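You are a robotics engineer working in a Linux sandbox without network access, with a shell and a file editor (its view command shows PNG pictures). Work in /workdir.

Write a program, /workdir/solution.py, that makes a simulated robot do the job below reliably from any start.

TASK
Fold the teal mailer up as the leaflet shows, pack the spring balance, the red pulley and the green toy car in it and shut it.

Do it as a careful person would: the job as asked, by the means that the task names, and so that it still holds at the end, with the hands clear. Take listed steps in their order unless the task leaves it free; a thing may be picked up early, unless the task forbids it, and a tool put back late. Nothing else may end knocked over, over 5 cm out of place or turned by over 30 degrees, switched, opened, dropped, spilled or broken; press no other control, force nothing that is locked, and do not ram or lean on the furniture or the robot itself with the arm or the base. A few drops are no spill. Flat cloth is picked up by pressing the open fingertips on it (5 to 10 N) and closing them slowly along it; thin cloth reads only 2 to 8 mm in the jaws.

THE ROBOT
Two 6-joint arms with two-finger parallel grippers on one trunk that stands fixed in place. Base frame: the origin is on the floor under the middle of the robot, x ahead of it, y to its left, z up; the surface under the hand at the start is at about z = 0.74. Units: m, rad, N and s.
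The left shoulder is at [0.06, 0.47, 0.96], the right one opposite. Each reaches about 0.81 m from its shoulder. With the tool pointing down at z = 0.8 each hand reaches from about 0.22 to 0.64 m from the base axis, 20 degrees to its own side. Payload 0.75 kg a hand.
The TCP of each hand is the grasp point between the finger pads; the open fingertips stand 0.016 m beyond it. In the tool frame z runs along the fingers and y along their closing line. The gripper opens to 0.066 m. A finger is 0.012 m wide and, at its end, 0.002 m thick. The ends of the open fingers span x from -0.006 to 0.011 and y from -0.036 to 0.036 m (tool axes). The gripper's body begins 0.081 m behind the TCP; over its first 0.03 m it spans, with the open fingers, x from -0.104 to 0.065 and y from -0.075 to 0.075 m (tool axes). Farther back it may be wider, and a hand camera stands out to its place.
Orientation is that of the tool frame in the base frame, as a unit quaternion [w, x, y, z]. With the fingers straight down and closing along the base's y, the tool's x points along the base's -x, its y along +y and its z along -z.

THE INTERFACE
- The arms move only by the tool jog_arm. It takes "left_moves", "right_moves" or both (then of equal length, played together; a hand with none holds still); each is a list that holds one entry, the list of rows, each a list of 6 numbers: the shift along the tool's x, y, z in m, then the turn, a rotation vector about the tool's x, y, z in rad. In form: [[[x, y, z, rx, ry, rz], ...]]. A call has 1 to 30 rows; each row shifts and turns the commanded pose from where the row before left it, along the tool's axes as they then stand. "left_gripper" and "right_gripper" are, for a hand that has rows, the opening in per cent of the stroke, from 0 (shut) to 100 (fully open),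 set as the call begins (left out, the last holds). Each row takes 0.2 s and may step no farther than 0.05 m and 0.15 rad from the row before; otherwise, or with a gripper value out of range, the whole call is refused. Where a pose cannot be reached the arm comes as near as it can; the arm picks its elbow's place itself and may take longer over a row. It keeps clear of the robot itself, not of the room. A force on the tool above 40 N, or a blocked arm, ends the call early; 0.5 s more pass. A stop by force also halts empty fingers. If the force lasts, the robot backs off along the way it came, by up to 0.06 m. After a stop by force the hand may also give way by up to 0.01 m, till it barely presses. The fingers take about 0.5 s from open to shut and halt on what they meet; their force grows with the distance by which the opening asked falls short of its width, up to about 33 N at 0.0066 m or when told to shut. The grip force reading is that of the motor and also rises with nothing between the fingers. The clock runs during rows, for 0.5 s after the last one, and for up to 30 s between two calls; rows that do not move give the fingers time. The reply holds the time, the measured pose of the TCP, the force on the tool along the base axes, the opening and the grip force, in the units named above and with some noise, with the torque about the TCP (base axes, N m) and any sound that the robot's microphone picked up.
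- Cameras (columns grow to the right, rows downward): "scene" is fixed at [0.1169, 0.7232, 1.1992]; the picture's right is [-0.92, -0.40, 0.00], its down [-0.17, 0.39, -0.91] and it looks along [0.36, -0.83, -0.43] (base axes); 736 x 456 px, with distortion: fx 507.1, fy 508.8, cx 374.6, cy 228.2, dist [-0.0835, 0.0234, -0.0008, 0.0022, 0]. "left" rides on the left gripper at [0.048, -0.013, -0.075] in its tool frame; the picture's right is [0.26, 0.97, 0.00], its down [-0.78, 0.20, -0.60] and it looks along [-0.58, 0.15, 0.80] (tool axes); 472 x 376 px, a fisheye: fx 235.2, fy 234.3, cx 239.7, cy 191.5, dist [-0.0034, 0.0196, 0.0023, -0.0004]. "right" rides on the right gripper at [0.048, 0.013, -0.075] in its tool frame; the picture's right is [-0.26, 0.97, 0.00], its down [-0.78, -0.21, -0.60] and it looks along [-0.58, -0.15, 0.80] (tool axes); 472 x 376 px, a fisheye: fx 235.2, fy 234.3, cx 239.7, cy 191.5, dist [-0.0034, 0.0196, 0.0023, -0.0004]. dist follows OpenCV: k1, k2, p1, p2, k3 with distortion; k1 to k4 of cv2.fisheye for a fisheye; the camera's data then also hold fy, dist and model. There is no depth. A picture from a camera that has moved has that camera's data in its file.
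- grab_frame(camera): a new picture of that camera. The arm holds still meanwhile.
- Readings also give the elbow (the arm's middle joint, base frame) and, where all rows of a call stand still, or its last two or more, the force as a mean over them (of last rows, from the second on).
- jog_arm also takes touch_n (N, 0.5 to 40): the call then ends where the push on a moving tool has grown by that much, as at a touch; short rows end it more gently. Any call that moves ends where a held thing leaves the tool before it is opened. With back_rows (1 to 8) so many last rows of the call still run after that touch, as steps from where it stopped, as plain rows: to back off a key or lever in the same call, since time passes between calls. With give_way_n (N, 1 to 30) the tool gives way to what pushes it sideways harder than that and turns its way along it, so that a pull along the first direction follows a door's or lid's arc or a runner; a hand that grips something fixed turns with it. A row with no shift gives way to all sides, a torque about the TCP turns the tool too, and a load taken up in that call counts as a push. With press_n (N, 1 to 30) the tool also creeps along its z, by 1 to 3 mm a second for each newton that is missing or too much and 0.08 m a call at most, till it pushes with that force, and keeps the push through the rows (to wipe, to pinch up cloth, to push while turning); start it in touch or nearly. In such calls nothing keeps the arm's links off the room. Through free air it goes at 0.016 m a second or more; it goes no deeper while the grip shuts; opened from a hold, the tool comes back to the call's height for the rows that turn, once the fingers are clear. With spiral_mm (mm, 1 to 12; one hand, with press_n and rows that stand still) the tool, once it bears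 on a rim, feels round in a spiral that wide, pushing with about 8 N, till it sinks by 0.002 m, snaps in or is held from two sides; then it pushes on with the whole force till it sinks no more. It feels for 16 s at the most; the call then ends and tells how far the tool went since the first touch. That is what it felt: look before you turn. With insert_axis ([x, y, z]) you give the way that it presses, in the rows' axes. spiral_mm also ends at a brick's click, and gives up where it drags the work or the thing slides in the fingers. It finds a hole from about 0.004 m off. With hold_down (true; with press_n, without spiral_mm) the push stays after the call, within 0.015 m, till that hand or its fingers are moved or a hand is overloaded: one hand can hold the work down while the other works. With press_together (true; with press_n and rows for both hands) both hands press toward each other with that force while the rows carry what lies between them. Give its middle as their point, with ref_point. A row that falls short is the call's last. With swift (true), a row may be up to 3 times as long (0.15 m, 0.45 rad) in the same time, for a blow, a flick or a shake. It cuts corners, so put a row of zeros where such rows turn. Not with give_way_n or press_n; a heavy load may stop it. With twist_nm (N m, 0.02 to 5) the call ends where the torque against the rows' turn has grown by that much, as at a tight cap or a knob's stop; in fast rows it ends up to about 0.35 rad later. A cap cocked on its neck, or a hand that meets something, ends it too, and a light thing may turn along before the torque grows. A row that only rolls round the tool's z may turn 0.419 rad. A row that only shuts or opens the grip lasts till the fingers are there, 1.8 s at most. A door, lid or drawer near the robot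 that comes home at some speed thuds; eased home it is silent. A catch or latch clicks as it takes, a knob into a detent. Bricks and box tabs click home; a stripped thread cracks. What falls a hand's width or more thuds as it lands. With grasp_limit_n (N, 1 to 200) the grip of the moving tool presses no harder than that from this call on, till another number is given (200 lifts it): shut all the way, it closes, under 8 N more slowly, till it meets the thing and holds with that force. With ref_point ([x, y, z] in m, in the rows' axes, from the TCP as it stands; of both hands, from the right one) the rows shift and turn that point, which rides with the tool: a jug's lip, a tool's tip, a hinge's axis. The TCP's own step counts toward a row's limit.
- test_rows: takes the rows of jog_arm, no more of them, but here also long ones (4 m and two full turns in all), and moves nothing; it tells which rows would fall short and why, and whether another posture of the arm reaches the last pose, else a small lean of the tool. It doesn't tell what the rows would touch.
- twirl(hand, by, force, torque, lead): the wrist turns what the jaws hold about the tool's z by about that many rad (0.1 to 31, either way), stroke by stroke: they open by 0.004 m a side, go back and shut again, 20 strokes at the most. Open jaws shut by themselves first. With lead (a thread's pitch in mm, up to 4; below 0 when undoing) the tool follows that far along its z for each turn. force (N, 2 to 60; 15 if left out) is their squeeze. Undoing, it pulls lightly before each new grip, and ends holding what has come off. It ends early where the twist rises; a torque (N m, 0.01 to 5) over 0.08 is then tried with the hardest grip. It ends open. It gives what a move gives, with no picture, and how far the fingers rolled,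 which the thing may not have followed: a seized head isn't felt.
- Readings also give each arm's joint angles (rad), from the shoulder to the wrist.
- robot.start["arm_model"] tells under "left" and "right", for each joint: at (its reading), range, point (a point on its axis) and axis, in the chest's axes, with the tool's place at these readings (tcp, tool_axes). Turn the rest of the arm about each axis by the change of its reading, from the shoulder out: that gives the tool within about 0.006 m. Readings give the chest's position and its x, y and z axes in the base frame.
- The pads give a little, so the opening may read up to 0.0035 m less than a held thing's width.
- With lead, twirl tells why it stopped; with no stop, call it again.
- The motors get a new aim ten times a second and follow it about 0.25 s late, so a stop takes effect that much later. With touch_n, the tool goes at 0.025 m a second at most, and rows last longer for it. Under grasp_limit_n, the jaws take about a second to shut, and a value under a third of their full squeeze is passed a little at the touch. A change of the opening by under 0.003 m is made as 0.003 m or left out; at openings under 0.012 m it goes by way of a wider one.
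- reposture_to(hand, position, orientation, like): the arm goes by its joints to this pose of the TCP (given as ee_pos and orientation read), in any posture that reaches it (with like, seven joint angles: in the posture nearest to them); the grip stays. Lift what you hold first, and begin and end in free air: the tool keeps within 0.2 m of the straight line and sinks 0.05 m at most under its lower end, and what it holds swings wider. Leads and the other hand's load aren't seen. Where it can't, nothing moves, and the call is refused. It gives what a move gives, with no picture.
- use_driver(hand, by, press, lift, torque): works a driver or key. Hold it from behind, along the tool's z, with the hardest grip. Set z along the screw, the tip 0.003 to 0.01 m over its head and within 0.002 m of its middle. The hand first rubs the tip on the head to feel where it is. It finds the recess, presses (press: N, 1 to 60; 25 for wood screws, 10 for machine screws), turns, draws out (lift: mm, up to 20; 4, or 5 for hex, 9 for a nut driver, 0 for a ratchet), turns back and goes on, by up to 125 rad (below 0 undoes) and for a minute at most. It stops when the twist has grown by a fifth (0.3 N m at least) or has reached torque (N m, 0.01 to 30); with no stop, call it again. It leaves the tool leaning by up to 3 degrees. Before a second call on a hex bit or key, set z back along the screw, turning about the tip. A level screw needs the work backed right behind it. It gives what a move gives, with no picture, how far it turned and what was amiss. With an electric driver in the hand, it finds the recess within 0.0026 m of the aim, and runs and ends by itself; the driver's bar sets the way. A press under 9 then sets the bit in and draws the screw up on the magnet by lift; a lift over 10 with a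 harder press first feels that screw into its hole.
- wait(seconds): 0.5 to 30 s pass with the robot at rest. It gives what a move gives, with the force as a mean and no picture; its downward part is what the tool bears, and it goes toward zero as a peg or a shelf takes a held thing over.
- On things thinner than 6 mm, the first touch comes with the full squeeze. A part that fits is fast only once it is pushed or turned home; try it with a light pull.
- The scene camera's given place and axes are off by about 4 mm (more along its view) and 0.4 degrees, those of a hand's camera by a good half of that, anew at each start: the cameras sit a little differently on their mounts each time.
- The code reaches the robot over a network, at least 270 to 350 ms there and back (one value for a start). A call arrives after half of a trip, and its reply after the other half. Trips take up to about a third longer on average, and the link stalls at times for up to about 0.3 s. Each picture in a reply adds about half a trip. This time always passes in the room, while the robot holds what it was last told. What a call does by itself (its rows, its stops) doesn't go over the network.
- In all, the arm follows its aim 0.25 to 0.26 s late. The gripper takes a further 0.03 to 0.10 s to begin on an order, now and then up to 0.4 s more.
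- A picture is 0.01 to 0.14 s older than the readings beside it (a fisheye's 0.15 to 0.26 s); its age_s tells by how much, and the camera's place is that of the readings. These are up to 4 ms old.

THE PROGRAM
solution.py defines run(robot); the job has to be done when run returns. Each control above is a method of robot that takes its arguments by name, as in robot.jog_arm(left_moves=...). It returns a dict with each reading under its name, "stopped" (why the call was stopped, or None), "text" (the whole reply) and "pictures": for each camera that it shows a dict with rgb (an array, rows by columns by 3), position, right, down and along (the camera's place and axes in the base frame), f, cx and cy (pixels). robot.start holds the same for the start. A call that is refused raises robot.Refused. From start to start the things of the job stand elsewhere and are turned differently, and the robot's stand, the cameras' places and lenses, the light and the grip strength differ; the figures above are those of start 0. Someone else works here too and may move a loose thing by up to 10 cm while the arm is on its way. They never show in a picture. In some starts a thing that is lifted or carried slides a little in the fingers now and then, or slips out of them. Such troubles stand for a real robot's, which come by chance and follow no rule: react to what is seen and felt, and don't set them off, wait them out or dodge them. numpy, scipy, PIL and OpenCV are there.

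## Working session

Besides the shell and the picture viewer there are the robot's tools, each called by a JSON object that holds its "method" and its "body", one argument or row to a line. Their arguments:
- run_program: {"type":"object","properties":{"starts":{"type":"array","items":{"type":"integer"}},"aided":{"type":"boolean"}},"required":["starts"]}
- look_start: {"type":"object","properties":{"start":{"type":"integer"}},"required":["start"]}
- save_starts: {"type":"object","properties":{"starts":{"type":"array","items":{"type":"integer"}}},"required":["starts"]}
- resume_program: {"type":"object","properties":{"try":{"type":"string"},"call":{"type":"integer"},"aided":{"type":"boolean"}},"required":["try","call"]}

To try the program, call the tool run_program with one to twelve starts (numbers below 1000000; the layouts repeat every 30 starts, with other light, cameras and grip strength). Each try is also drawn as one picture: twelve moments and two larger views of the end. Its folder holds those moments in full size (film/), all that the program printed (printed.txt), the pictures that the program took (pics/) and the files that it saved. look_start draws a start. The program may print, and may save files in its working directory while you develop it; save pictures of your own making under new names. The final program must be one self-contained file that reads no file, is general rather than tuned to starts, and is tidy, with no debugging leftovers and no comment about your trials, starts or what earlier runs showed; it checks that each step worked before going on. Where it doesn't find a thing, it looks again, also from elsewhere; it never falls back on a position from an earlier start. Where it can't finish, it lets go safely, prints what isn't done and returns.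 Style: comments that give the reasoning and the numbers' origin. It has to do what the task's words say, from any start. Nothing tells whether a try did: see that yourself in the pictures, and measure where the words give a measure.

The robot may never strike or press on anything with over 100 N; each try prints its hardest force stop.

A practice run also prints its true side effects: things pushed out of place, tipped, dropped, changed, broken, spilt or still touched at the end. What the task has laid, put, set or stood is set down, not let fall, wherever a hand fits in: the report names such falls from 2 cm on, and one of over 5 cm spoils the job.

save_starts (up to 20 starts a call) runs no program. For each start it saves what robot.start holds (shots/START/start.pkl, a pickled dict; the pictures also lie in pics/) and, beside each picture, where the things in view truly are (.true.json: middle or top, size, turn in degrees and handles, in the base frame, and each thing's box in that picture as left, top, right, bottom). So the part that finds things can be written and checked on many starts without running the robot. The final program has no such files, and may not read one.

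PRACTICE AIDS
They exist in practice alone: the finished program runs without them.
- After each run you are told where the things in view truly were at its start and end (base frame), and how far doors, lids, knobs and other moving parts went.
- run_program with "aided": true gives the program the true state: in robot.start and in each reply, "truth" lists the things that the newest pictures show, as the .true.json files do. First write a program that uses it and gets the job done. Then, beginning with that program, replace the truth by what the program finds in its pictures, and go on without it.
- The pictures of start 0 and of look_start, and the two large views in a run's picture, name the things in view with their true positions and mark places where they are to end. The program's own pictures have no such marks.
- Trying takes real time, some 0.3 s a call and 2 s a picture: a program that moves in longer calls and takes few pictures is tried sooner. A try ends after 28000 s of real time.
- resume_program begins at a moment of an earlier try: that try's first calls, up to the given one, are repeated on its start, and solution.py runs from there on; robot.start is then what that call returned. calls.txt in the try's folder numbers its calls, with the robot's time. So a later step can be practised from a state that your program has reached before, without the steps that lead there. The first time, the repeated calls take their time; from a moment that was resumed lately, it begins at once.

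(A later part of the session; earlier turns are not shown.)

```bash
cd /workdir && wc -l final/*.py && cat final/p1.py
```

```text
    84 final/cmp.py
   101 final/dbg.py
     1 final/e.py
     1 final/e1.py
    35 final/e2.py
     5 final/ed.py
    18 final/env.py
    22 final/lint.py
    13 final/mk.py
   553 final/p1.py
   520 final/p2.py
   827 final/p3.py
   673 final/p4.py
    16 final/t_cal.py
    17 final/t_track.py
    12 final/t_wide.py
  2898 total
"""Folds the teal mailer, packs the toy car, the pulley and the spring balance, and shuts the lid.

The order is the leaflet's: front and back wall up, ears in, right wall rolled, left wall rolled,
tuck and wings in. The goods go in before the lid is shut.

* The arms' readings are some millimetres and degrees off. So both hands first look at the flat
  blank, whose outline is known, and joint offsets and camera mounts are fitted to those views.
* Then one hand holds the card down while the other bends one crease at a time. A crease keeps
  only about 0.55 of its bend, or 0.64 when held for 30 s, less 5 degrees. That sets how far past
  its goal each one is bent.
* After each step a model of the folded card is fitted to new pictures. The step counts when its
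  crease is seen at the right angle (a side wall must also be heard to click), else it is repeated.

Poses are 4 x 4 matrices in metres. Places on the mailer are given in millimetres and degrees, in
its own frame: origin under the middle of its floor, u toward the lid, v to the left, z up.
"""
import itertools
import math
from dataclasses import dataclass

import cv2
import numpy as np
from scipy.optimize import least_squares
from scipy.spatial import cKDTree
from scipy.spatial.transform import Rotation


class Setback(Exception):
    """A motion went wrong. The hands draw back, look, and try again."""


class Stuck(Exception):
    """Trying again has not helped."""


# ==================================================================================================
# Geometry
# ==================================================================================================

def vec(*numbers):
    return np.array(numbers, float)


def unit(v):
    v = np.asarray(v, float)
    return v / (np.linalg.norm(v, axis=-1, keepdims=True) + 1e-12)


def dots(a, b):
    return (a * b).sum(1)


def cos_sin(degrees):
    return vec(np.cos(np.radians(degrees)), np.sin(np.radians(degrees)))


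def steps(start, end, step):
    """Even steps of at most `step`, without the start."""
    return np.linspace(start, end, int(abs(start - end) / step) + 2)[1:]


def rotation(v):
    """Matrix of a rotation vector (Rodrigues), written out because the planner needs many."""
    x, y, z = v
    t = math.sqrt(x * x + y * y + z * z)
    if t < 1e-12:
        return np.eye(3)
    x, y, z = x / t, y / t, z / t
    s, c = math.sin(t), math.cos(t)
    k = 1 - c
    return np.array([[c + x * x * k, x * y * k - z * s, x * z * k + y * s],
                     [x * y * k + z * s, c + y * y * k, y * z * k - x * s],
                     [x * z * k - y * s, y * z * k + x * s, c + z * z * k]])


def rotation_vector(R):
    return Rotation.from_matrix(R).as_rotvec()


def Rx(degrees):
    return rotation((np.radians(degrees), 0, 0))


def Ry(degrees):
    return rotation((0, np.radians(degrees), 0))


def Rz(degrees):
    return rotation((0, 0, np.radians(degrees)))


def pose(R=np.eye(3), p=(0, 0, 0)):
    T = np.eye(4)
    T[:3, :3], T[:3, 3] = R, p
    return T


def inv(T):
    return pose(T[:3, :3].T, -T[:3, :3].T @ T[:3, 3])


def apply(T, points):
    return np.asarray(points) @ T[:3, :3].T + T[:3, 3]


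def from_six(x):
    """Pose of a rotation vector followed by a shift."""
    return pose(rotation(x[:3]), x[3:6])


def to_six(T):
    return np.r_[rotation_vector(T[:3, :3]), T[:3, 3]]


def planar(x, y, yaw):
    return pose(rotation((0, 0, yaw)), (x, y, 0))


def to_planar(T):
    return vec(T[0, 3], T[1, 3], np.arctan2(T[1, 0], T[0, 0]))


def between(a, b, t):
    turn = rotation_vector(a[:3, :3].T @ b[:3, :3])
    return pose(a[:3, :3] @ rotation(turn * t), a[:3, 3] * (1 - t) + b[:3, 3] * t)


def apart(a, b):
    """Distance (m) and angle (rad) between two poses."""
    turn = rotation_vector(a[:3, :3].T @ b[:3, :3])
    return np.linalg.norm(a[:3, 3] - b[:3, 3]), np.linalg.norm(turn)


def moved(T, u=0, v=0, z=0):
    """The pose shifted by millimetres along the axes that it is given in."""
    return pose(p=vec(u, v, z) / 1e3) @ T


def backed(T, mm):
    """The tool's pose drawn back along the fingers."""
    return T @ pose(p=(0, 0, -mm / 1e3))


def tool_axes(along, x_hint):
    z = unit(along)
    x = unit(np.asarray(x_hint, float) - z * np.dot(x_hint, z))
    return np.array([x, np.cross(z, x), z]).T


def aim(azimuth, rise, x_hint=(0, 0, -1)):
    """Axes of a tool whose wrist lies toward `azimuth` from its tips, `rise` above the level."""
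    return tool_axes(-(Rz(azimuth) @ Ry(-rise))[:, 0], x_hint)


def inside(polygon, points):
    a = np.asarray(polygon, float)
    b = np.roll(a, -1, 0)
    x, y = points[:, 0, None], points[:, 1, None]
    crossing = (b[:, 0] - a[:, 0]) * (y - a[:, 1]) / (b[:, 1] - a[:, 1] + 1e-12) + a[:, 0]
    return (((a[:, 1] > y) != (b[:, 1] > y)) & (x < crossing)).sum(1) % 2 == 1


# ==================================================================================================
# The arms
# ==================================================================================================

SIDES = ('left', 'right')
OTHER = {'left': 'right', 'right': 'left'}
LEFTWARD = {'left': 1., 'right': -1.}
TABLE = .74
ON_TABLE = pose(p=(0, 0, TABLE))
OPEN = 66                           # the jaws' stroke, mm
TIP = .016                          # the fingertips stand this far beyond the TCP
MIDDLE = vec(.0025, 0, TIP)         # between the fingertips, which span x from -0.006 to 0.011

# Links and joint ranges of the robot's arm model. The upper arm is 0.3 m with a 0.06 m crank.
UPPER_ARM, CRANK, FOREARM, WRIST_TO_TCP = np.hypot(.3, .06), np.arctan2(.06, .3), .3, .1998
JOINT_LOW = vec(-3.054, -1.815, .035, -3.054, -1.833, -3.054)
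JOINT_HIGH = vec(3.054, 1.222, 3.107, 3.054, 2.199, 3.054)
FLANGE = np.array([[0., 0, 1], [0, 1, 0], [-1, 0, 0]])
STIFFNESS = vec(60, 290, 250, 30, 90, 20)       # N m/rad: joint deflection against tool force


def shoulder(side):
    return vec(.06, .47 * LEFTWARD[side], .96)


def links(side, q):
    """Tool pose, elbow and wrist at the joint angles q. The two arms mirror each other."""
    s = -LEFTWARD[side]
    R = rotation((0, 0, s * q[0]))
    elbow = shoulder(side) + R @ rotation((0, q[1] + CRANK, 0)) @ vec(0, 0, UPPER_ARM)
    R = R @ rotation((0, q[1] + q[2] - np.pi / 2, 0))
    wrist = elbow + R[:, 0] * FOREARM
    R = R @ rotation((s * q[3], 0, 0)) @ rotation((0, q[4], 0)) @ rotation((s * q[5], 0, 0))
    R = R @ FLANGE
    return pose(R, wrist + R[:, 2] * WRIST_TO_TCP), elbow, wrist


def forward(side, q):
    return links(side, q)[0]


def joints(side, T, flipped=False):
    """Joint angles of a tool pose with the elbow up, or None beyond the arm's length."""
    s = -LEFTWARD[side]
    wrist = T[:3, 3] - T[:3, 2] * WRIST_TO_TCP - shoulder(side)
    d = np.linalg.norm(wrist)
    spread = (UPPER_ARM ** 2 + d * d - FOREARM ** 2) / (2 * UPPER_ARM * d)
    if abs(spread) > 1:
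        return None
    q0 = np.arctan2(wrist[1], wrist[0])
    q1 = np.pi / 2 - np.arcsin(wrist[2] / d) - np.arccos(spread) - CRANK
    inner = np.arccos((UPPER_ARM ** 2 + FOREARM ** 2 - d * d) / (2 * UPPER_ARM * FOREARM))
    q2 = np.pi - inner + CRANK
    R = (rotation((0, 0, q0)) @ rotation((0, q1 + q2 - np.pi / 2, 0))).T @ T[:3, :3] @ FLANGE.T
    f = -1 if flipped else 1
    q3, q5 = np.arctan2(f * R[1, 0], -f * R[2, 0]), np.arctan2(f * R[0, 1], f * R[0, 2])
    return vec(s * q0, q1, q2, s * q3, f * np.arccos(np.clip(R[0, 0], -1, 1)), s * q5)


def jacobian(side, q, point):
    """How a point of the tool moves with each joint, one row a joint."""
    p = apply(forward(side, q), point)
    return np.array([apply(forward(side, q + d), point) - p for d in np.eye(6) * 1e-5]) / 1e-5


def sag_and_band(side, q):
    """How far each joint sags from its command, and the half width of its friction band (rad).

    Both grow at shoulder and elbow with the lever of the weight that they bear. The factors are
    fitted to the difference between commanded and read angles in free air.
    """
    T, elbow, wrist = links(side, q)
    base, gripper = shoulder(side), wrist + T[:3, 2] * .1
    outward = vec(np.cos(q[0]), -LEFTWARD[side] * np.sin(q[0]), 0)
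    upper = (.6 * (elbow - base) + (wrist - base) + 1.5 * (gripper - base)) @ outward
    fore = ((wrist - elbow) + 1.5 * (gripper - elbow)) @ outward
    return (vec(0, .0154 * upper, .013 * fore, 0, 0, 0),
            vec(.0017, .0117 * upper, .014 * fore, .003, .004, .003))


class Arm:
    """Readings and calibration of one arm, and the commands that bring it where it should be."""

    def __init__(self, side, start):
        self.side = side
        self.offsets = np.zeros(6)      # true joint angles less the read ones
        self.mount = np.eye(4)          # correction of the hand camera's given pose
        self.heading = np.zeros(6)      # the way each joint last turned: friction holds it back
        self.trim = np.zeros((3, 6))    # learnt rest of the friction, indexed by the heading
        self.push = np.zeros(3)         # force that the command leans on the work with, base axes
        self.point = vec(0, 0, TIP)     # the point of the tool that works
        self.opening = OPEN             # as last asked, mm
        self.table = 1.                 # height at which a fingertip last felt the table, mm
        self.update(start)
        self.halted()

    def update(self, reply):
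        side = self.side
        w, *xyz = reply[side + '_orientation']
        self.read = pose(Rotation.from_quat([*xyz, w]).as_matrix(), reply[side + '_ee_pos'])
        # Seven angles are read; the third belongs to no joint. The pose is read more finely.
        self.posture = list(reply[side + '_joint angles'])
        self.q = joints(side, self.read, self.posture[5] < 0)
        if self.q is None:
            self.q = np.delete(self.posture, 2)
        self.gap = reply[side + '_finger_gap'] * 1e3
        self.force = vec(*reply[side + '_force'])

    def true(self):
        return forward(self.side, self.q + self.offsets)

    def halted(self):
        """After a stop the robot holds the place it is at, so its command is known only roughly."""
        self.command = forward(self.side, self.q - sag_and_band(self.side, self.q)[0])
        self.command_known = False
        self.goal = self.true()
        self.heading = np.zeros(6)

    def plan(self, goals, push=None):
        """Commands for these true poses, while the push changes evenly to a new one."""
        before = self.push
        self.push = before if push is None else vec(*push)
        last, heading, commands = self.q, self.heading, []
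        for i, goal in enumerate(goals, 1):
            q = joints(self.side, goal)
            if q is None:
                raise Setback('out of reach')
            q = q - self.offsets
            turning = abs(q - last) > .001
            heading = np.where(turning, np.sign(q - last), heading)
            last = np.where(turning, q, last)
            give = jacobian(self.side, q, self.point) / STIFFNESS[:, None]
            more = give @ (self.push - before)
            # A joint that stands still meets its friction on the side where its load grows.
            heading = np.where(~turning & (abs(more) > .002), np.sign(more), heading)
            sag, band = sag_and_band(self.side, q)
            friction = heading * band - self.trim[heading.astype(int), range(6)]
            lean = give @ before + more * i / len(goals)
            commands.append(forward(self.side, q + lean - sag + friction))
        self.heading = heading
        return commands

    def learn(self, q_before):
        """Trims the friction model by half of the error left after a move through free air."""
        if not self.command_known:
            return
        sag, band = sag_and_band(self.side, self.q)
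        error = self.q - joints(self.side, self.command) - sag + self.heading * band
        if abs(error[0]) > .012 or np.linalg.norm(self.force) > 11:     # something is in the way
            return
        for j, way in enumerate(self.heading.astype(int)):
            rest = error[j] - self.trim[way, j]
            # A joint that has not moved shows only that its friction is at least so large.
            if way and ((self.q[j] - q_before[j]) * way > .001 or rest * way < 0):
                self.trim[way, j] += .5 * np.clip(rest, -.006, .006)
        self.trim[0] = (self.trim[1] + self.trim[-1]) / 2


class Rig:
    """The robot, and all that is known of the things on the table."""

    def __init__(self, robot):
        self.robot = robot
        self.arms = {side: Arm(side, robot.start) for side in SIDES}
        self.scene_mount = np.eye(4)    # correction of the scene camera's given pose
        self.sightings = []             # views of the flat blank
        self.places = []                # where the flat blank has lain, in turn
        # Its pose now. Until it has been seen, this is only a frame for the hands to move in.
        self.mailer = ON_TABLE @ planar(BENCH_X, 0, 0)
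        self.bench = None               # the pose at which it is worked on
        self.angles = dict.fromkeys(PANELS, 0.)
        # Creases whose angle is beyond doubt: not yet touched, or locked by the tabs.
        self.known = {f'{side} {strip}': 0. for side in SIDES for strip in STRIPS}
        self.locked = []                # the sides whose wall has clicked home
        self.board = None               # pose of the top of the board that the goods lie on
        self.hold = None                # which hand holds the mailer down, and how
        self.load = None                # what the right hand carries
        self.clicks = 0

    def busy(self, side):
        return bool(self.hold and self.hold.side == side or self.load and side == 'right')

    def call(self, name, **arguments):
        try:
            reply = getattr(self.robot, name)(**arguments)
        except self.robot.Refused as refusal:
            raise Setback(f'refused: {refusal}') from refusal
        lines = reply['text'].split('\n')
        self.clicks += sum(line.count('click') for line in lines if line.startswith('heard'))
        if name != 'grab_frame':
            for arm in self.arms.values():
                arm.update(reply)
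        return reply

    def send(self, commands, **options):
        """Plays commanded poses. False if the robot broke off because its jaws came empty."""
        paths = {side: [self.arms[side].command] for side in commands}
        for targets in zip(*commands.values()):
            legs = [(path, path[-1], T) for path, T in zip(paths.values(), targets)]
            # A row may be 0.05 m and 0.15 rad long, and a call may have 30 rows.
            count = int(max(max(vec(*apart(a, b)) / (.045, .14)) for _, a, b in legs)) + 1
            for path, a, b in legs:
                path += [between(a, b, (k + 1) / count) for k in range(count)]
        for first in range(0, min(map(len, paths.values())) - 1, 30):
            parts = {side: path[first:first + 31] for side, path in paths.items()}
            moves = {side + '_moves': [[np.roll(to_six(inv(a) @ b), 3).tolist()
                                        for a, b in zip(part, part[1:])]]
                     for side, part in parts.items()}
            reply = self.call('jog_arm', **moves, **options)
            for side, part in parts.items():
                self.arms[side].command = part[-1]
            stop = reply['stopped']
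            if stop or 'approached as far' in reply['text']:
                for side in SIDES if stop else parts:       # a stop resets both arms' commands
                    self.arms[side].halted()
                if stop and 'left the tool' in stop:
                    return False
                raise Setback(stop or 'out of reach')
        return True

    def move(self, goals, push=None, step=.03, turn=.12, rows=1, still=0, free=False, **options):
        """Moves the hands together through their lists of true poses, in the base frame.

        Each leg takes at least `rows` rows, none longer than `step` (m) and `turn` (rad), and
        `still` rows at rest follow. `free` says that nothing is touched on the way.
        """
        paths = {side: [self.arms[side].goal] for side in goals}
        for targets in zip(*goals.values()):
            legs = [(path, path[-1], T) for path, T in zip(paths.values(), targets)]
            longest = max(max(vec(*apart(a, b)) / (step, turn)) for _, a, b in legs)
            count = max(rows, int(longest - 1e-6) + 1)
            for path, a, b in legs:
                path += [between(a, b, (k + 1) / count) for k in range(count)]
        commands, q_before = {}, {}
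        for side, path in paths.items():
            arm = self.arms[side]
            planned = arm.plan(path[1:], push and push[side])
            commands[side], q_before[side] = planned + planned[-1:] * still, arm.q
            arm.goal = path[-1]
        finished = self.send(commands, **options)
        if finished and free:
            for side in goals:
                self.arms[side].learn(q_before[side])
        return finished

    def settle(self, *sides):
        """Takes out the last millimetres of error before a hand touches anything."""
        arms = [self.arms[side] for side in sides]
        for _ in range(2):
            late = {arm.side: [arm.goal] for arm in arms if apart(arm.true(), arm.goal)[0] > .001}
            if late:
                self.move(late, free=True)
        if any(apart(arm.true(), arm.goal)[0] > .009 for arm in arms):
            raise Setback('something is in the way')

    def anchor(self, side, command):
        """Rows are relative to the command, so an absolute move makes that known exactly."""
        arm = self.arms[side]
        x, y, z, w = Rotation.from_matrix(command[:3, :3]).as_quat().tolist()
        self.call('reposture_to', hand=side, position=command[:3, 3].tolist(),
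                  orientation=[w, x, y, z], like=arm.posture)
        arm.command, arm.command_known = command, True

    def look(self, camera):
        return Picture(self, self.call('grab_frame', camera=camera), camera)

    def camera_pose(self, picture):
        """Where the camera truly was, by the present calibration."""
        if picture.camera == 'scene':
            return picture.given @ self.scene_mount
        arm = self.arms[picture.camera]
        return forward(arm.side, picture.q + arm.offsets) @ picture.given @ arm.mount


# ==================================================================================================
# The mailer
# ==================================================================================================

CARD = 3.                               # thickness, mm
STRIPS = ('outer', 'top', 'inner')      # a side wall rolls over: up, across and down again


@dataclass
class Panel:
    """A flat part of the blank, in mm. A positive angle at its crease lifts it off the table."""
    parent: str
    pivot: tuple
    axis: tuple
    outline: np.ndarray


def cut_pattern():
    """The blank as it lies flat, measured in pictures of it. Parents come before children."""
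    notch = [(-113, 0) + 10 * cos_sin(a) for a in range(-90, 91, 45)]
    tuck = np.array([(217.7, 72.5), (254, 72), (263, 69), (269.5, 62.5), (272, 53)])
    ear = np.array([(58, 85), (58, 130), (61, 134), (94.5, 134), (108.5, 110), (110.5, 85)])
    middle = {
        'floor': ('', 0, [(-54, -88.2), (54, -88.2), (54, 88.2), (-54, 88.2)]),
        'front': ('floor', -54, [(-54, -85), (-113, -85), *notch, (-113, 85), (-54, 85)]),
        'back': ('floor', 54, [(54, -85), (113, -85), (113, 85), (54, 85)]),
        'lid': ('back', 113, [(113, -76.7), (217.7, -76.7), (217.7, 76.7), (113, 76.7)]),
        'tuck': ('lid', 217.7, [*tuck * (1, -1), *tuck[::-1]])}
    paired = {
        'front ear': ('front', 85, ear * (-1, 1)),
        'back ear': ('back', 85, ear),
        'outer': ('floor', 88.2, [(-55, 88.2), (-55, 147.3), (55, 147.3), (55, 88.2)]),
        'top': ('outer', 147.3, [(-51.5, 147.3), (-51.5, 154.1), (51.5, 154.1), (51.5, 147.3)]),
        'inner': ('top', 154.1, [(-51.5, 154.1), (-48.5, 212), (48.5, 212), (51.5, 154.1)]),
        'wing': ('lid', 76.7, [(115, 76.7), (118, 90), (128, 104), (160, 127), (194, 127),
                               (211, 76.7)])}
    panels = {name: Panel(parent, (u, 0), (0, -np.sign(u)), np.array(outline, float))
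              for name, (parent, u, outline) in middle.items()}
    for side, s in LEFTWARD.items():
        for name, (parent, v, outline) in paired.items():
            parent = f'{side} {parent}' if parent in paired else parent
            panels[f'{side} {name}'] = Panel(parent, (0, v * s), (s, 0), np.array(outline) * (1, s))
    return panels


PANELS = cut_pattern()
NAMES = list(PANELS)
WALL = {1: 'back', -1: 'front'}         # by the sign of u


def frames(angles):
    """For each panel, the pose that carries it from the flat blank to its folded place."""
    F = {'floor': np.eye(4)}
    for name in NAMES[1:]:
        panel = PANELS[name]
        R = rotation(np.radians(angles.get(name, 0.)) * vec(*panel.axis, 0))
        pivot = vec(*panel.pivot, CARD / 2) / 1e3
        F[name] = F[panel.parent] @ pose(R, pivot - R @ pivot)
    return F


def on_card(F, u, v, z=CARD / 2):
    """Where a point of the flat blank is, in mm, once its panel has the pose F."""
    return apply(F, vec(u, v, z) / 1e3) * 1e3


def lineage(name):
    """The creases that move this panel."""
    return [] if name == 'floor' else lineage(PANELS[name].parent) + [name]


MOVED_BY = np.array([[crease in lineage(name) for crease in NAMES] for name in NAMES])


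class Border:
    """Points 3 mm apart round every panel, halfway through the card."""

    def __init__(self):
        rows = []
        for i, panel in enumerate(PANELS.values()):
            others = [p.outline for p in PANELS.values() if p is not panel]
            for a, b in zip(panel.outline, np.roll(panel.outline, -1, 0)):
                count = max(1, int(np.linalg.norm(b - a) / 3))
                points = a + (b - a) * ((np.arange(count) + .5) / count)[:, None]
                out = unit((b[1] - a[1], a[0] - b[0]))
                if inside(panel.outline, ((a + b) / 2 + out * .2)[None])[0]:
                    out = -out
                # Where no other panel adjoins, the card is cut and shows its brown core.
                cut = ~np.any([inside(other, points + out * .3) for other in others], 0)
                rows += [(i, *p / 1e3, CARD / 2e3, *out, 0, c) for p, c in zip(points, cut)]
        rows = np.array(rows)
        self.panel, self.cut = rows[:, 0].astype(int), rows[:, 7] > 0
        self.points, self.outward = rows[:, 1:4], rows[:, 4:7]

    def folded(self, F):
        """The points, their outward directions and their panels' normals."""
        T = np.array([F[name] for name in NAMES])[self.panel]
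        R = T[:, :3, :3]
        return (np.einsum('nij,nj->ni', R, self.points) + T[:, :3, 3],
                np.einsum('nij,nj->ni', R, self.outward), R[:, :, 2])


BORDER = Border()


def first_hit(F, origin, rays):
    """Distance to the first panel on each ray, and that panel's number (-1 for none)."""
    nearest, which = np.full(len(rays), np.inf), np.full(len(rays), -1)
    for i, (name, panel) in enumerate(PANELS.items()):
        to_flat = inv(F[name])
        o, d = apply(to_flat, origin), rays @ to_flat[:3, :3].T
        t = (CARD / 2e3 - o[2]) / (d[:, 2] + 1e-12)
        hit = (t > 0) & (t < nearest) & inside(panel.outline, (o + d * t[:, None])[:, :2] * 1e3)
        nearest[hit], which[hit] = t[hit], i
    return nearest, which
```

```bash
cd /workdir && cat final/p2.py
```

```text
# ==================================================================================================
# Pictures
# ==================================================================================================

TEAL = .38      # tealness halfway between the card's and that of grey things under a colour cast


def blurred(image):
    return cv2.GaussianBlur(image.astype(np.float32), (0, 0), .6)


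def sample(image, pixels):
    x, y = pixels[..., 0].astype(np.float32), pixels[..., 1].astype(np.float32)
    return cv2.remap(image, x, y, cv2.INTER_LINEAR, borderMode=cv2.BORDER_CONSTANT,
                     borderValue=float('nan'))


def peak(scores, offsets, shyness):
    """Place and height of each row's best score, finer than its half-pixel steps.

    Places far from the middle count for less by the share `shyness`.
    """
    best = np.argmax(scores * (1 - shyness * (offsets / offsets[-1]) ** 2), 1)
    best, row = np.clip(best, 1, len(offsets) - 2), np.arange(len(scores))
    a, b, c = scores[row, best - 1], scores[row, best], scores[row, best + 1]
    return offsets[best] + .25 * np.clip((a - c) / (a - 2 * b + c - 1e-9), -1, 1), b


class Picture:
    """A picture with its lens (OpenCV's models). `given` is in the tool frame for a hand camera."""

    def __init__(self, rig, reply, camera):
        data = reply['pictures'][camera]
        self.camera, self.rgb = camera, data['rgb']
        self.fisheye, self.dist = data['model'] == 'fisheye', np.asarray(data['dist'], float)
        self.focal, self.centre = vec(data['f'], data['fy']), vec(data['cx'], data['cy'])
        u, _, v = np.linalg.svd(np.array([data['right'], data['down'], data['along']], float).T)
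        self.given, self.q = pose(u @ v, data['position']), None
        if camera in rig.arms:
            self.given, self.q = inv(rig.arms[camera].read) @ self.given, rig.arms[camera].q
        # Tealness is taken relative to brightness, so that it stays the same in shadow.
        f = blurred(self.rgb)
        self.teal = ((f[..., 1] + f[..., 2]) / 2 - f[..., 0]) / (f.mean(2) + 15)

    def fisheye_factor(self, angle):
        return np.polyval([*self.dist[3::-1], 1], angle * angle)

    def distortion(self, a, b):
        k1, k2, p1, p2, k3 = self.dist
        r2 = np.minimum(a * a + b * b, 2.)
        return (1 + r2 * (k1 + r2 * (k2 + r2 * k3)), 2 * p1 * a * b + p2 * (r2 + 2 * a * a),
                p1 * (r2 + 2 * b * b) + 2 * p2 * a * b)

    def project(self, C, points):
        """Pixels of points for a camera at pose C."""
        x, y, z = apply(inv(C), points).T
        if self.fisheye:
            r = np.hypot(x, y) + 1e-12
            angle = np.arctan2(r, z)
            flat = np.c_[x, y] * (angle * self.fisheye_factor(angle) / r)[:, None]
        else:
            a, b = x / np.maximum(z, 1e-3), y / np.maximum(z, 1e-3)
            radial, dx, dy = self.distortion(a, b)
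            flat = np.c_[a * radial + dx, b * radial + dy]
        return flat * self.focal + self.centre

    def rays(self, C, pixels):
        x, y = ((pixels - self.centre) / self.focal).T
        if self.fisheye:
            angle = r = np.hypot(x, y) + 1e-12
            for _ in range(8):
                angle = r / self.fisheye_factor(angle)
            return np.c_[np.sin(angle) * x / r, np.sin(angle) * y / r, np.cos(angle)] @ C[:3, :3].T
        a, b = x, y
        for _ in range(8):
            radial, dx, dy = self.distortion(a, b)
            a, b = (x - dx) / radial, (y - dy) / radial
        return unit(np.c_[a, b, np.ones_like(a)]) @ C[:3, :3].T

    def shows(self, C, points):
        pixels, size = self.project(C, points), vec(*self.teal.shape[::-1])
        return ((pixels > 3) & (pixels < size - 4)).all(1) & (apply(inv(C), points)[:, 2] > .02)

    def normals(self, C, points, along, outward):
        """Directions in the picture that are square to an edge and lead off the card."""
        pixels = self.project(C, points)
        tangent = self.project(C, points + along * 1e-3) - pixels
        normal = unit(tangent[:, ::-1] * (1, -1))
        off_card = self.project(C, points + outward * 1e-3) - pixels
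        return normal * np.sign(dots(off_card, normal))[:, None]

    def from_above(self, C, image, z, corner, shape, cell):
        """An image of this camera laid on the plane z; rows run along x and columns along y."""
        x, y = corner[0] + cell * np.arange(shape[0]), corner[1] + cell * np.arange(shape[1])
        points = np.stack(np.meshgrid(x, y, [z], indexing='ij'), -1).reshape(-1, 3)
        pixels = self.project(C, points)
        pixels[apply(inv(C), points)[:, 2] < .01] = -9
        return sample(image, pixels.reshape(*shape, 2))


# ==================================================================================================
# Calibration on the flat blank
# ==================================================================================================

@dataclass
class Sighting:
    """A camera's pose over the flat blank, measured from the blank's outline alone."""
    picture: Picture
    pose: np.ndarray
    weight: np.ndarray      # turns an error of that pose into standard deviations
    place: int = 0          # index into Rig.places


def match_blank(picture, C):
    """Rough pose of the flat blank anywhere on the table, by matching its shape, or None."""
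    corner, cell = vec(-.1, -.6), .005
    teal = picture.from_above(C, picture.teal, TABLE, corner, (220, 280), cell)
    votes = np.where(np.isnan(teal), 0, np.where(teal > TEAL, 1, -.3)).astype(np.float32)
    best, found = .15, None         # the least share of the blank that must show
    for yaw in range(-180, 180, 5):
        shape = np.zeros((125, 125), np.uint8)
        for panel in PANELS.values():
            cells = panel.outline @ Rz(yaw)[:2, :2].T / 1e3 / cell + 62
            cv2.fillPoly(shape, [np.round(cells[:, ::-1] * 16).astype(np.int32)], 1, shift=4)
        kernel = (2. * shape - cv2.dilate(shape, np.ones((7, 7)))) / shape.sum()
        score = cv2.filter2D(votes, -1, kernel.astype(np.float32), borderType=cv2.BORDER_CONSTANT)
        if score.max() > best:
            best, at = score.max(), np.unravel_index(score.argmax(), score.shape)
            found = pose(Rz(yaw), (*corner + cell * vec(*at), TABLE))
    return found


def blank_edges(picture, C, reach):
    """Points on the flat blank's outline, their pixels and normals, how far along these the teal
    is seen to end (within `reach` pixels), and where that edge is clear."""
    points, outward = BORDER.points[BORDER.cut] * (1, 1, 2), BORDER.outward[BORDER.cut]
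    pixels = picture.project(C, points)
    normals = picture.normals(C, points, np.cross(outward, (0, 0, 1)), outward)
    _, beyond = first_hit(frames({}), C[:3, 3], picture.rays(C, pixels + normals * 5))
    keep = picture.shows(C, points) & (beyond < 0)
    points, pixels, normals = points[keep], pixels[keep], normals[keep]
    if len(points) < 20:
        return None
    offsets = np.arange(-reach - 3, reach + 3.01, .5)
    teal = sample(picture.teal, pixels[:, None] + normals[:, None] * offsets[None, :, None])
    found, strength = peak(np.nan_to_num(teal[:, :-6] - teal[:, 6:]), offsets[3:-3], .3)
    # An edge with something darker outside it belongs to the robot, which hides the card there.
    across = pixels[:, None] + normals[:, None] * (found[:, None] + (-3, 3))[..., None]
    within, without = sample(picture.rgb.astype(np.float32).mean(2), across).T
    return points, pixels, normals, found, (strength > .12) & (without > .9 * within)


def sight_blank(picture, C, reaches):
    """Fits the camera's pose C over the blank to its outline. None if too little of it fits."""
    def slopes(points, pixels, normals, x):
        return dots(picture.project(C @ from_six(x), points) - pixels, normals)

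    for reach in (*reaches, None):
        edges = blank_edges(picture, C, reach or 3)
        if edges is None or edges[-1].sum() < 20:
            return None
        points, pixels, normals, found = (part[edges[-1]] for part in edges[:-1])
        if reach:
            fit = least_squares(lambda x: slopes(points, pixels, normals, x) - found, np.zeros(6),
                                loss='cauchy', f_scale=reach / 5, x_scale=[1, 1, 1, .2, .2, .2])
            C = C @ from_six(fit.x)
    # Offsets spread evenly within a pixel, as by chance, would have a median of 0.5.
    near = abs(found) < 1
    if near.sum() < max(70, .3 * len(edges[0])) or np.median(abs(found[near])) > .48:
        return None
    J = np.array([slopes(points, pixels, normals, d)[near] for d in np.eye(6) * 1e-5]).T / 1e-5
    # Neighbouring points err alike, so each is trusted to 2 pixels only.
    spread = np.linalg.inv(J.T @ J / 2 ** 2 + np.eye(6)) + np.diag([.003] * 3 + [.0005] * 3) ** 2
    return Sighting(picture, C, np.linalg.cholesky(np.linalg.inv(spread)).T)


# Likely size of each arm's joint offsets and camera mount, then of the scene camera's error, from
# the robot's description: fingertips 2 to 6 degrees off, cameras 2 to 4 mm and 0.2 to 0.4 degrees.
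UNCERTAINTY = np.r_[np.tile([.02, .02, .025, .04, .04, .03, .004, .004, .004, .002, .002, .002], 2),
                    .005, .005, .005, .004, .004, .008]
MISFIT = 3.     # standard deviations beyond which a sighting cannot be brought in line


def calibrate(rig):
    """Fits arms, cameras and the blank's places to all sightings; returns each one's misfit."""
    def residuals(x):
        places = [ON_TABLE @ planar(*p) for p in x[30:].reshape(-1, 3)]
        out = [x[:30] / UNCERTAINTY]
        for sighting in rig.sightings:
            picture = sighting.picture
            if picture.camera == 'scene':
                C = picture.given @ from_six(x[24:30])
            else:
                y = x[:12] if picture.camera == 'left' else x[12:24]
                C = forward(picture.camera, picture.q + y[:6]) @ picture.given @ from_six(y[6:])
            out.append(sighting.weight @ to_six(inv(places[sighting.place] @ sighting.pose) @ C))
        return np.concatenate(out)

    x = np.concatenate([np.r_[arm.offsets, to_six(arm.mount)] for arm in rig.arms.values()]
                       + [to_six(rig.scene_mount)] + [to_planar(place) for place in rig.places])
    fit = least_squares(residuals, x, loss='soft_l1', f_scale=2., x_scale=.01, max_nfev=25)
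    for arm, y in zip(rig.arms.values(), (fit.x[:12], fit.x[12:24])):
        arm.offsets, arm.mount = y[:6], from_six(y[6:])
        arm.goal = arm.true()
    rig.scene_mount = from_six(fit.x[24:30])
    rig.places = [ON_TABLE @ planar(*p) for p in fit.x[30:].reshape(-1, 3)]
    rig.mailer = rig.places[-1]
    return np.sqrt((fit.fun[30:].reshape(-1, 6) ** 2).mean(1))


def add_sighting(rig, picture):
    """Adds a picture of the flat blank to the calibration; False if the blank is not seen in it."""
    C, sighting = rig.camera_pose(picture), None
    if rig.places:
        sighting = sight_blank(picture, inv(rig.mailer) @ C, (12, 8, 5, 3, 3))
    if sighting is None:
        rough = match_blank(picture, C)
        if rough is not None:
            sighting = sight_blank(picture, inv(rough) @ C, (20, 12, 6, 3, 3))
    if sighting is None:
        return False
    seen = ON_TABLE @ planar(*to_planar(C @ inv(sighting.pose)))
    rig.places = rig.places or [seen]
    expected, sighting.place = rig.places[-1], len(rig.places) - 1
    rig.sightings.append(sighting)
    misfit = calibrate(rig)
    distance, angle = apart(seen, expected)
    if misfit.max() > MISFIT and (distance > .012 or angle > .07):      # it has been moved
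        rig.places.append(seen)
        sighting.place += 1
        misfit = calibrate(rig)
    while misfit.max() > MISFIT and len(rig.sightings) > 1:
        del rig.sightings[misfit.argmax()]
        misfit = calibrate(rig)
    return True


# ==================================================================================================
# Following the mailer as it is folded
# ==================================================================================================

class View:
    """A picture from a calibrated camera, to hold the model of the folded card against."""

    def __init__(self, picture, C):
        self.picture, self.pose = picture, C
        teal, bright = picture.teal, blurred(picture.rgb).mean(2)
        # The robot is black. What lies behind it speaks neither for nor against the model.
        dark = (bright < .42 * np.percentile(bright[teal < .2], 70)) & (abs(teal) < .25)
        self.dark = dark.astype(np.float32)
        self.votes = np.where(teal > TEAL, 1, np.where(dark, 0, -1))[::2, ::2]

    def cover(self, M, points):
        """Square millimetres of teal, less those of other things, under the card's silhouette."""
        C = inv(M) @ self.pose
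        pixels = np.round(self.picture.project(C, points) * 8).astype(np.int32)
        mask = np.zeros(self.votes.shape, np.uint8)
        for i in range(len(NAMES)):
            cv2.fillPoly(mask, [pixels[BORDER.panel[::3] == i]], 1, shift=4)
        cell = 2e3 * max(np.linalg.norm(C[:3, 3]), .2) / self.picture.focal[0]
        return self.votes[mask > 0].sum() * cell ** 2

    def edges(self, C, F, reach):
        """Looks for the model's edges within `reach` pixels of where they should be.

        Teal either ends against the background (a step) or is crossed by the brown core of a cut
        edge (a band). Returns panel, point, normal, offset, strength and what the robot hides.
        """
        picture, eye = self.picture, C[:3, 3]
        points, outward, up = BORDER.folded(F)
        ray = unit(points - eye)
        up = up * -np.sign(dots(up, ray))[:, None]
        along = np.cross(outward, up)
        sideways = unit(np.cross(along, ray))
        sideways *= np.sign(dots(sideways, outward))[:, None]
        # Teal ends at the near face of a cut edge, and at the rounded outside of a crease.
        rim = points + np.where(BORDER.cut[:, None], up, sideways) * CARD / 2e3
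        pixels, normals = picture.project(C, rim), picture.normals(C, rim, along, sideways)
        width = dots(picture.project(C, points - up * CARD / 2e3) - pixels, normals) * BORDER.cut
        _, owner = first_hit(F, eye, picture.rays(C, pixels - normals * 2.5))
        past = pixels + normals * (np.maximum(width, 0) + 3)[:, None]
        depth, beyond = first_hit(F, eye, picture.rays(C, past))
        band = (beyond >= 0) & (width > 1.1) & (depth > np.linalg.norm(points - eye, axis=1) - .004)
        keep = picture.shows(C, points) & (owner == BORDER.panel) & (band | (beyond < 0))
        if not keep.any():
            return None
        points = np.where(band[:, None], points, rim)[keep]
        normals, width = normals[keep], (band * width)[keep, None]
        pixels = pixels[keep] + normals * width / 2
        offsets, half = np.arange(-reach, reach + .1, .5), width / 2 + 1.5

        def profile(image, shift):
            return sample(image, pixels[:, None] + normals[:, None] * (offsets + shift)[..., None])

        inner, middle, outer = (profile(picture.teal, k * half) for k in (-1, 0, 1))
        hidden = profile(self.dark, half + 1) > .5
        scores = np.where(width > 0, np.minimum(inner, outer) - middle,
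                          np.where(outer < TEAL, 1, .3) * (inner - outer))
        found, strength = peak(np.nan_to_num(scores) * ~hidden, offsets, .4)
        return BORDER.panel[keep], points, normals, found, strength, hidden[:, len(offsets) // 2]


def support(views, M, angles):
    """For each point of the model's edges in sight: how clearly an edge is seen there, 0 to 1."""
    F, parts = frames(angles), [np.zeros(1)]
    for view in views:
        edges = view.edges(inv(M) @ view.pose, F, 2)
        if edges:
            *_, strength, hidden = edges
            parts.append(np.clip(strength[~hidden] / .2, 0, 1))
    return np.concatenate(parts)


def cover(views, M, angles):
    points = BORDER.folded(frames(angles))[0][::3]
    return sum(view.cover(M, points) for view in views)


def merit(views, M, angles):
    """An edge point stands for a strip of card 3 mm long and 10 mm wide."""
    return cover(views, M, angles) / 30 + (support(views, M, angles) - .4).sum()


def slide(views, M, angles, step):
    """Shifts and turns the mailer in ever finer steps till its silhouette covers the most teal."""
    best = cover(views, M, angles)
    while step > .002:
        trials = [M @ planar(*d) for d in np.r_[np.eye(3), -np.eye(3)] * (step, step, step / .12)]
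        scores = [cover(views, trial, angles) for trial in trials]
        if max(scores) > best:
            best, M = max(scores), trials[np.argmax(scores)]
        else:
            step /= 2
    return M


def search_widely(views, M, angles):
    """Finds the mailer again after it has been moved by up to some 12 cm."""
    shifts = np.arange(-.12, .121, .04)
    trials = [M @ planar(*d) for d in itertools.product(shifts, shifts, (-.4, 0, .4))]
    return slide(views, max(trials, key=lambda trial: cover(views, trial, angles)), angles, .024)


def edge_equations(view, C, F, reach):
    """The edges' offsets, and their slopes by the mailer's place, its creases and the camera."""
    edges = view.edges(C, F, reach)
    if edges is None:
        return np.zeros(0), np.zeros((0, 3 + len(NAMES))), np.zeros((0, 6))
    panel, points, normals, found = (part[edges[4] > .08] for part in edges[:4])
    pixels = view.picture.project(C, points)
    shift = np.stack([dots(view.picture.project(C, points + d) - pixels, normals) / 1e-4
                      for d in np.eye(3) * 1e-4], 1)

    def turn(axis, pivot):
        return dots(shift, np.cross(axis, points - pivot))

    creases = [MOVED_BY[panel, i] * turn(F[name][:3, :3] @ vec(*crease.axis, 0),
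                                         on_card(F[name], *crease.pivot) / 1e3)
               for i, (name, crease) in enumerate(PANELS.items())]
    camera = np.column_stack([turn(axis, C[:3, 3]) for axis in C[:3, :3].T] + [shift @ C[:3, :3]])
    return found, np.column_stack([shift[:, :2], turn((0, 0, 1), 0), *creases]), -camera


def refine(views, M, angles, doubt, reaches):
    """Gauss-Newton fit of place and creases to the edges. `doubt` is each crease's, in degrees.

    Each camera gets the play that the calibration leaves, about 0.1 degree and 0.6 mm.
    """
    n = 3 + len(NAMES)
    sigma = np.r_[.01, .01, .06, np.radians([doubt[name] for name in NAMES]),
                  np.tile([.002] * 3 + [.0006] * 3, len(views))]
    x = np.zeros(len(sigma))

    def state():
        return M @ planar(*x[:3]), {name: angles[name] + np.degrees(change)
                                    for name, change in zip(NAMES, x[3:])}

    for reach in reaches:
        place, creases = state()
        blocks, offsets = [], []
        for i, view in enumerate(views):
            own = slice(n + 6 * i, n + 6 * i + 6)
            C = inv(place) @ view.pose @ from_six(x[own])
            found, by_card, by_camera = edge_equations(view, C, frames(creases), reach)
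            blocks.append(np.zeros((len(found), len(x))))
            blocks[-1][:, :n], blocks[-1][:, own] = by_card, by_camera
            offsets.append(found)
        J, r, change = np.vstack(blocks), np.concatenate(offsets), np.zeros(len(x))
        for scale in (1, .5, .3, .3):       # edges that disagree count for less and less
            weight = 1 / (1 + ((r - J @ change) / (scale * reach)) ** 2) ** 2 / 1.5 ** 2
            change = np.linalg.solve((J.T * weight) @ J + np.diag(sigma ** -2),
                                     (J.T * weight) @ r - x / sigma ** 2)
        x += change
    return state()


def fit_mailer(views, M, before, expected, known):
    """The mailer's pose and crease angles. A step may have done all, part or none of its work."""
    def partly(angles, names, share):
        return {**angles, **{n: before[n] + share * (expected[n] - before[n]) for n in names}}

    def doubt(loose):
        return {name: .5 if name in known else 20 if name in loose else 3 for name in NAMES}

    angles = {**before, **expected}
    bent = [name for name in expected if abs(expected[name] - before[name]) > 12]
    guesses = [angles, partly(angles, bent, 0)] if bent else [angles]
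    M, angles = max(((slide(views, M, guess, .008), guess) for guess in guesses),
                    key=lambda fit: cover(views, *fit))
    if bent:
        M, _ = refine(views, M, angles, doubt(bent), (7, 4))
        strips = [name for name in bent if name.endswith(STRIPS)]       # these bend together
        for names in filter(None, [[name] for name in bent if name not in strips] + [strips]):
            span = max(abs(expected[name] - before[name]) for name in names)
            shares = np.arange(0, 1 + 25 / span, 7 / span)
            angles = max((partly(angles, names, share) for share in shares),
                         key=lambda trial: merit(views, M, trial))
    M, angles = refine(views, M, angles, doubt(expected), (7, 4, 3, 2, 2))
    return M, {**angles, **known}


# ==================================================================================================
# Seeing the board and the goods
# ==================================================================================================

BOARD_SIZE, BOARD_TOP = vec(220, 160), .022
BOARD_PLANE = pose(p=(.42, -.15, TABLE + BOARD_TOP))       # its origin is the middle of the search


@dataclass
class Good:
    """One of the things to pack. Lengths in mm, angles in degrees."""
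    name: str
    body: tuple         # length, width and height of its coloured part
    length: float       # with hooks or wheel
    colour: object      # test on log(red / green) and log(green / blue)
    grip: float         # where it is gripped, back from the body's middle
    lean: float         # of the hand along it: adds reach, and keeps the cameras off the side walls
    berth: tuple        # u and v of its place in the box, and the hand's tilt away from the lid


# Car and pulley share the back row, the long balance lies in front of them. All lie along v, and
# the 10 mm behind the front wall stay free for the tuck. The pulley's wheel is wider than its
# block and turns, so the block is gripped at its other end.
CAR = Good('green toy car', (76, 30, 20), 76, lambda a, b: (a < -.22) & (b > .2),
           0, 6, (22, -27, 20))
PULLEY = Good('red pulley', (42, 20, 17), 58, lambda a, b: a - 2 * np.maximum(b, 0) > .33,
              17, 18, (26, 40, 20))
BALANCE = Good('spring balance', (93, 20, 17), 119, lambda a, b: (b > .55) & (a > 0) & (a < .42),
               0, 18, (-11, 0, 0))
GOODS = (CAR, PULLEY, BALANCE)


def wood(a, b):
    return (a > .1) & (a < .42) & (b > .17)


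def colour_ratios(picture):
    """log(red / green) and log(green / blue), less the cast that the grey table shows."""
    f = blurred(picture.rgb) + 6
    a, b = np.log(f[..., 0] / f[..., 1]), np.log(f[..., 1] / f[..., 2])
    grey = (f.mean(2) > 70) & (f.max(2) < 250) & (np.hypot(a, b) < .22)
    if grey.sum() > 500:
        return a - np.median(a[grey]), b - np.median(b[grey])
    return a, b


def patches(picture, C, colour, plane, reach, cell, bridge):
    """Rectangles round the patches of one colour on a plane, within `reach` of its origin.

    Gaps up to `bridge` (windows, print) are closed. Yields pose (x lengthwise) and size in mm.
    """
    count, mask = int(2 * reach / cell), colour(*colour_ratios(picture)).astype(np.float32)
    mask = picture.from_above(inv(plane) @ C, mask, 0, (-reach, -reach), (count, count), cell) > .5
    disc = cv2.getStructuringElement(cv2.MORPH_ELLIPSE, (int(bridge / cell) | 1,) * 2)
    mask = cv2.morphologyEx(mask.astype(np.uint8), cv2.MORPH_CLOSE, disc)
    for contour in cv2.findContours(mask, cv2.RETR_EXTERNAL, cv2.CHAIN_APPROX_SIMPLE)[0]:
        if len(contour) > 3:
            outline = ((cell * contour[:, 0, ::-1] - reach) * 1e3).astype(np.float32)
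            corners = cv2.boxPoints(cv2.minAreaRect(outline)).astype(float)
            short, long = sorted(np.diff(corners[:3], axis=0), key=np.linalg.norm)
            yield (planar(*corners.mean(0) / 1e3, np.arctan2(long[1], long[0])),
                   np.linalg.norm([long, short], axis=1))


def find_board(picture, C):
    """Pose of the largest wooden patch and how far its size is off the board's (mm), or None."""
    found = patches(picture, C, wood, BOARD_PLANE, .35, .002, .004)
    place, size = max(found, key=lambda patch: patch[1].prod(), default=(None, np.zeros(2)))
    if size.prod() > BOARD_SIZE.prod() / 3:
        return BOARD_PLANE @ place, abs(size - BOARD_SIZE).max()
    return None


def find_good(picture, C, good, plane, reach, share=.5):
    """Pose of the good's foot on a plane, or None if less than `share` of its length shows.

    The pulley's x points toward its wheel.
    """
    length, width, height = vec(*good.body) / 1e3
    halfway = plane @ pose(p=(0, 0, height / 2))
    found = [(np.linalg.norm(size - good.body[:2]), plane @ place)
             for place, size in patches(picture, C, good.colour, halfway, reach, .001, .022)
             if size[0] > good.body[0] * share]
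    misfit, place = min(found, key=lambda patch: patch[0], default=(np.inf, None))
    if misfit > 45:
        return None
    # Perspective shifts the patch; a block of the body's size, seen from here, shows by how much.
    eye = apply(inv(place), C[:3, 3])
    corners = vec(*itertools.product((-.5, .5), (-.5, .5), (0, 1))) * (length, width, height)
    shadow = eye + (corners - eye) * ((height / 2 - eye[2]) / (corners[:, 2] - eye[2]))[:, None]
    place = place @ planar(*-(shadow.min(0) + shadow.max(0))[:2] / 2, 0)
    if good is PULLEY:      # the grey axle shows in the red at the wheel's end
        red = picture.from_above(inv(place) @ C, colour_ratios(picture)[0], height,
                                 (-.015, -.004), (31, 9), .001)
        if np.nanmean(red[:13]) < np.nanmean(red[-13:]):
            place = place @ pose(Rz(180))
    return place
```

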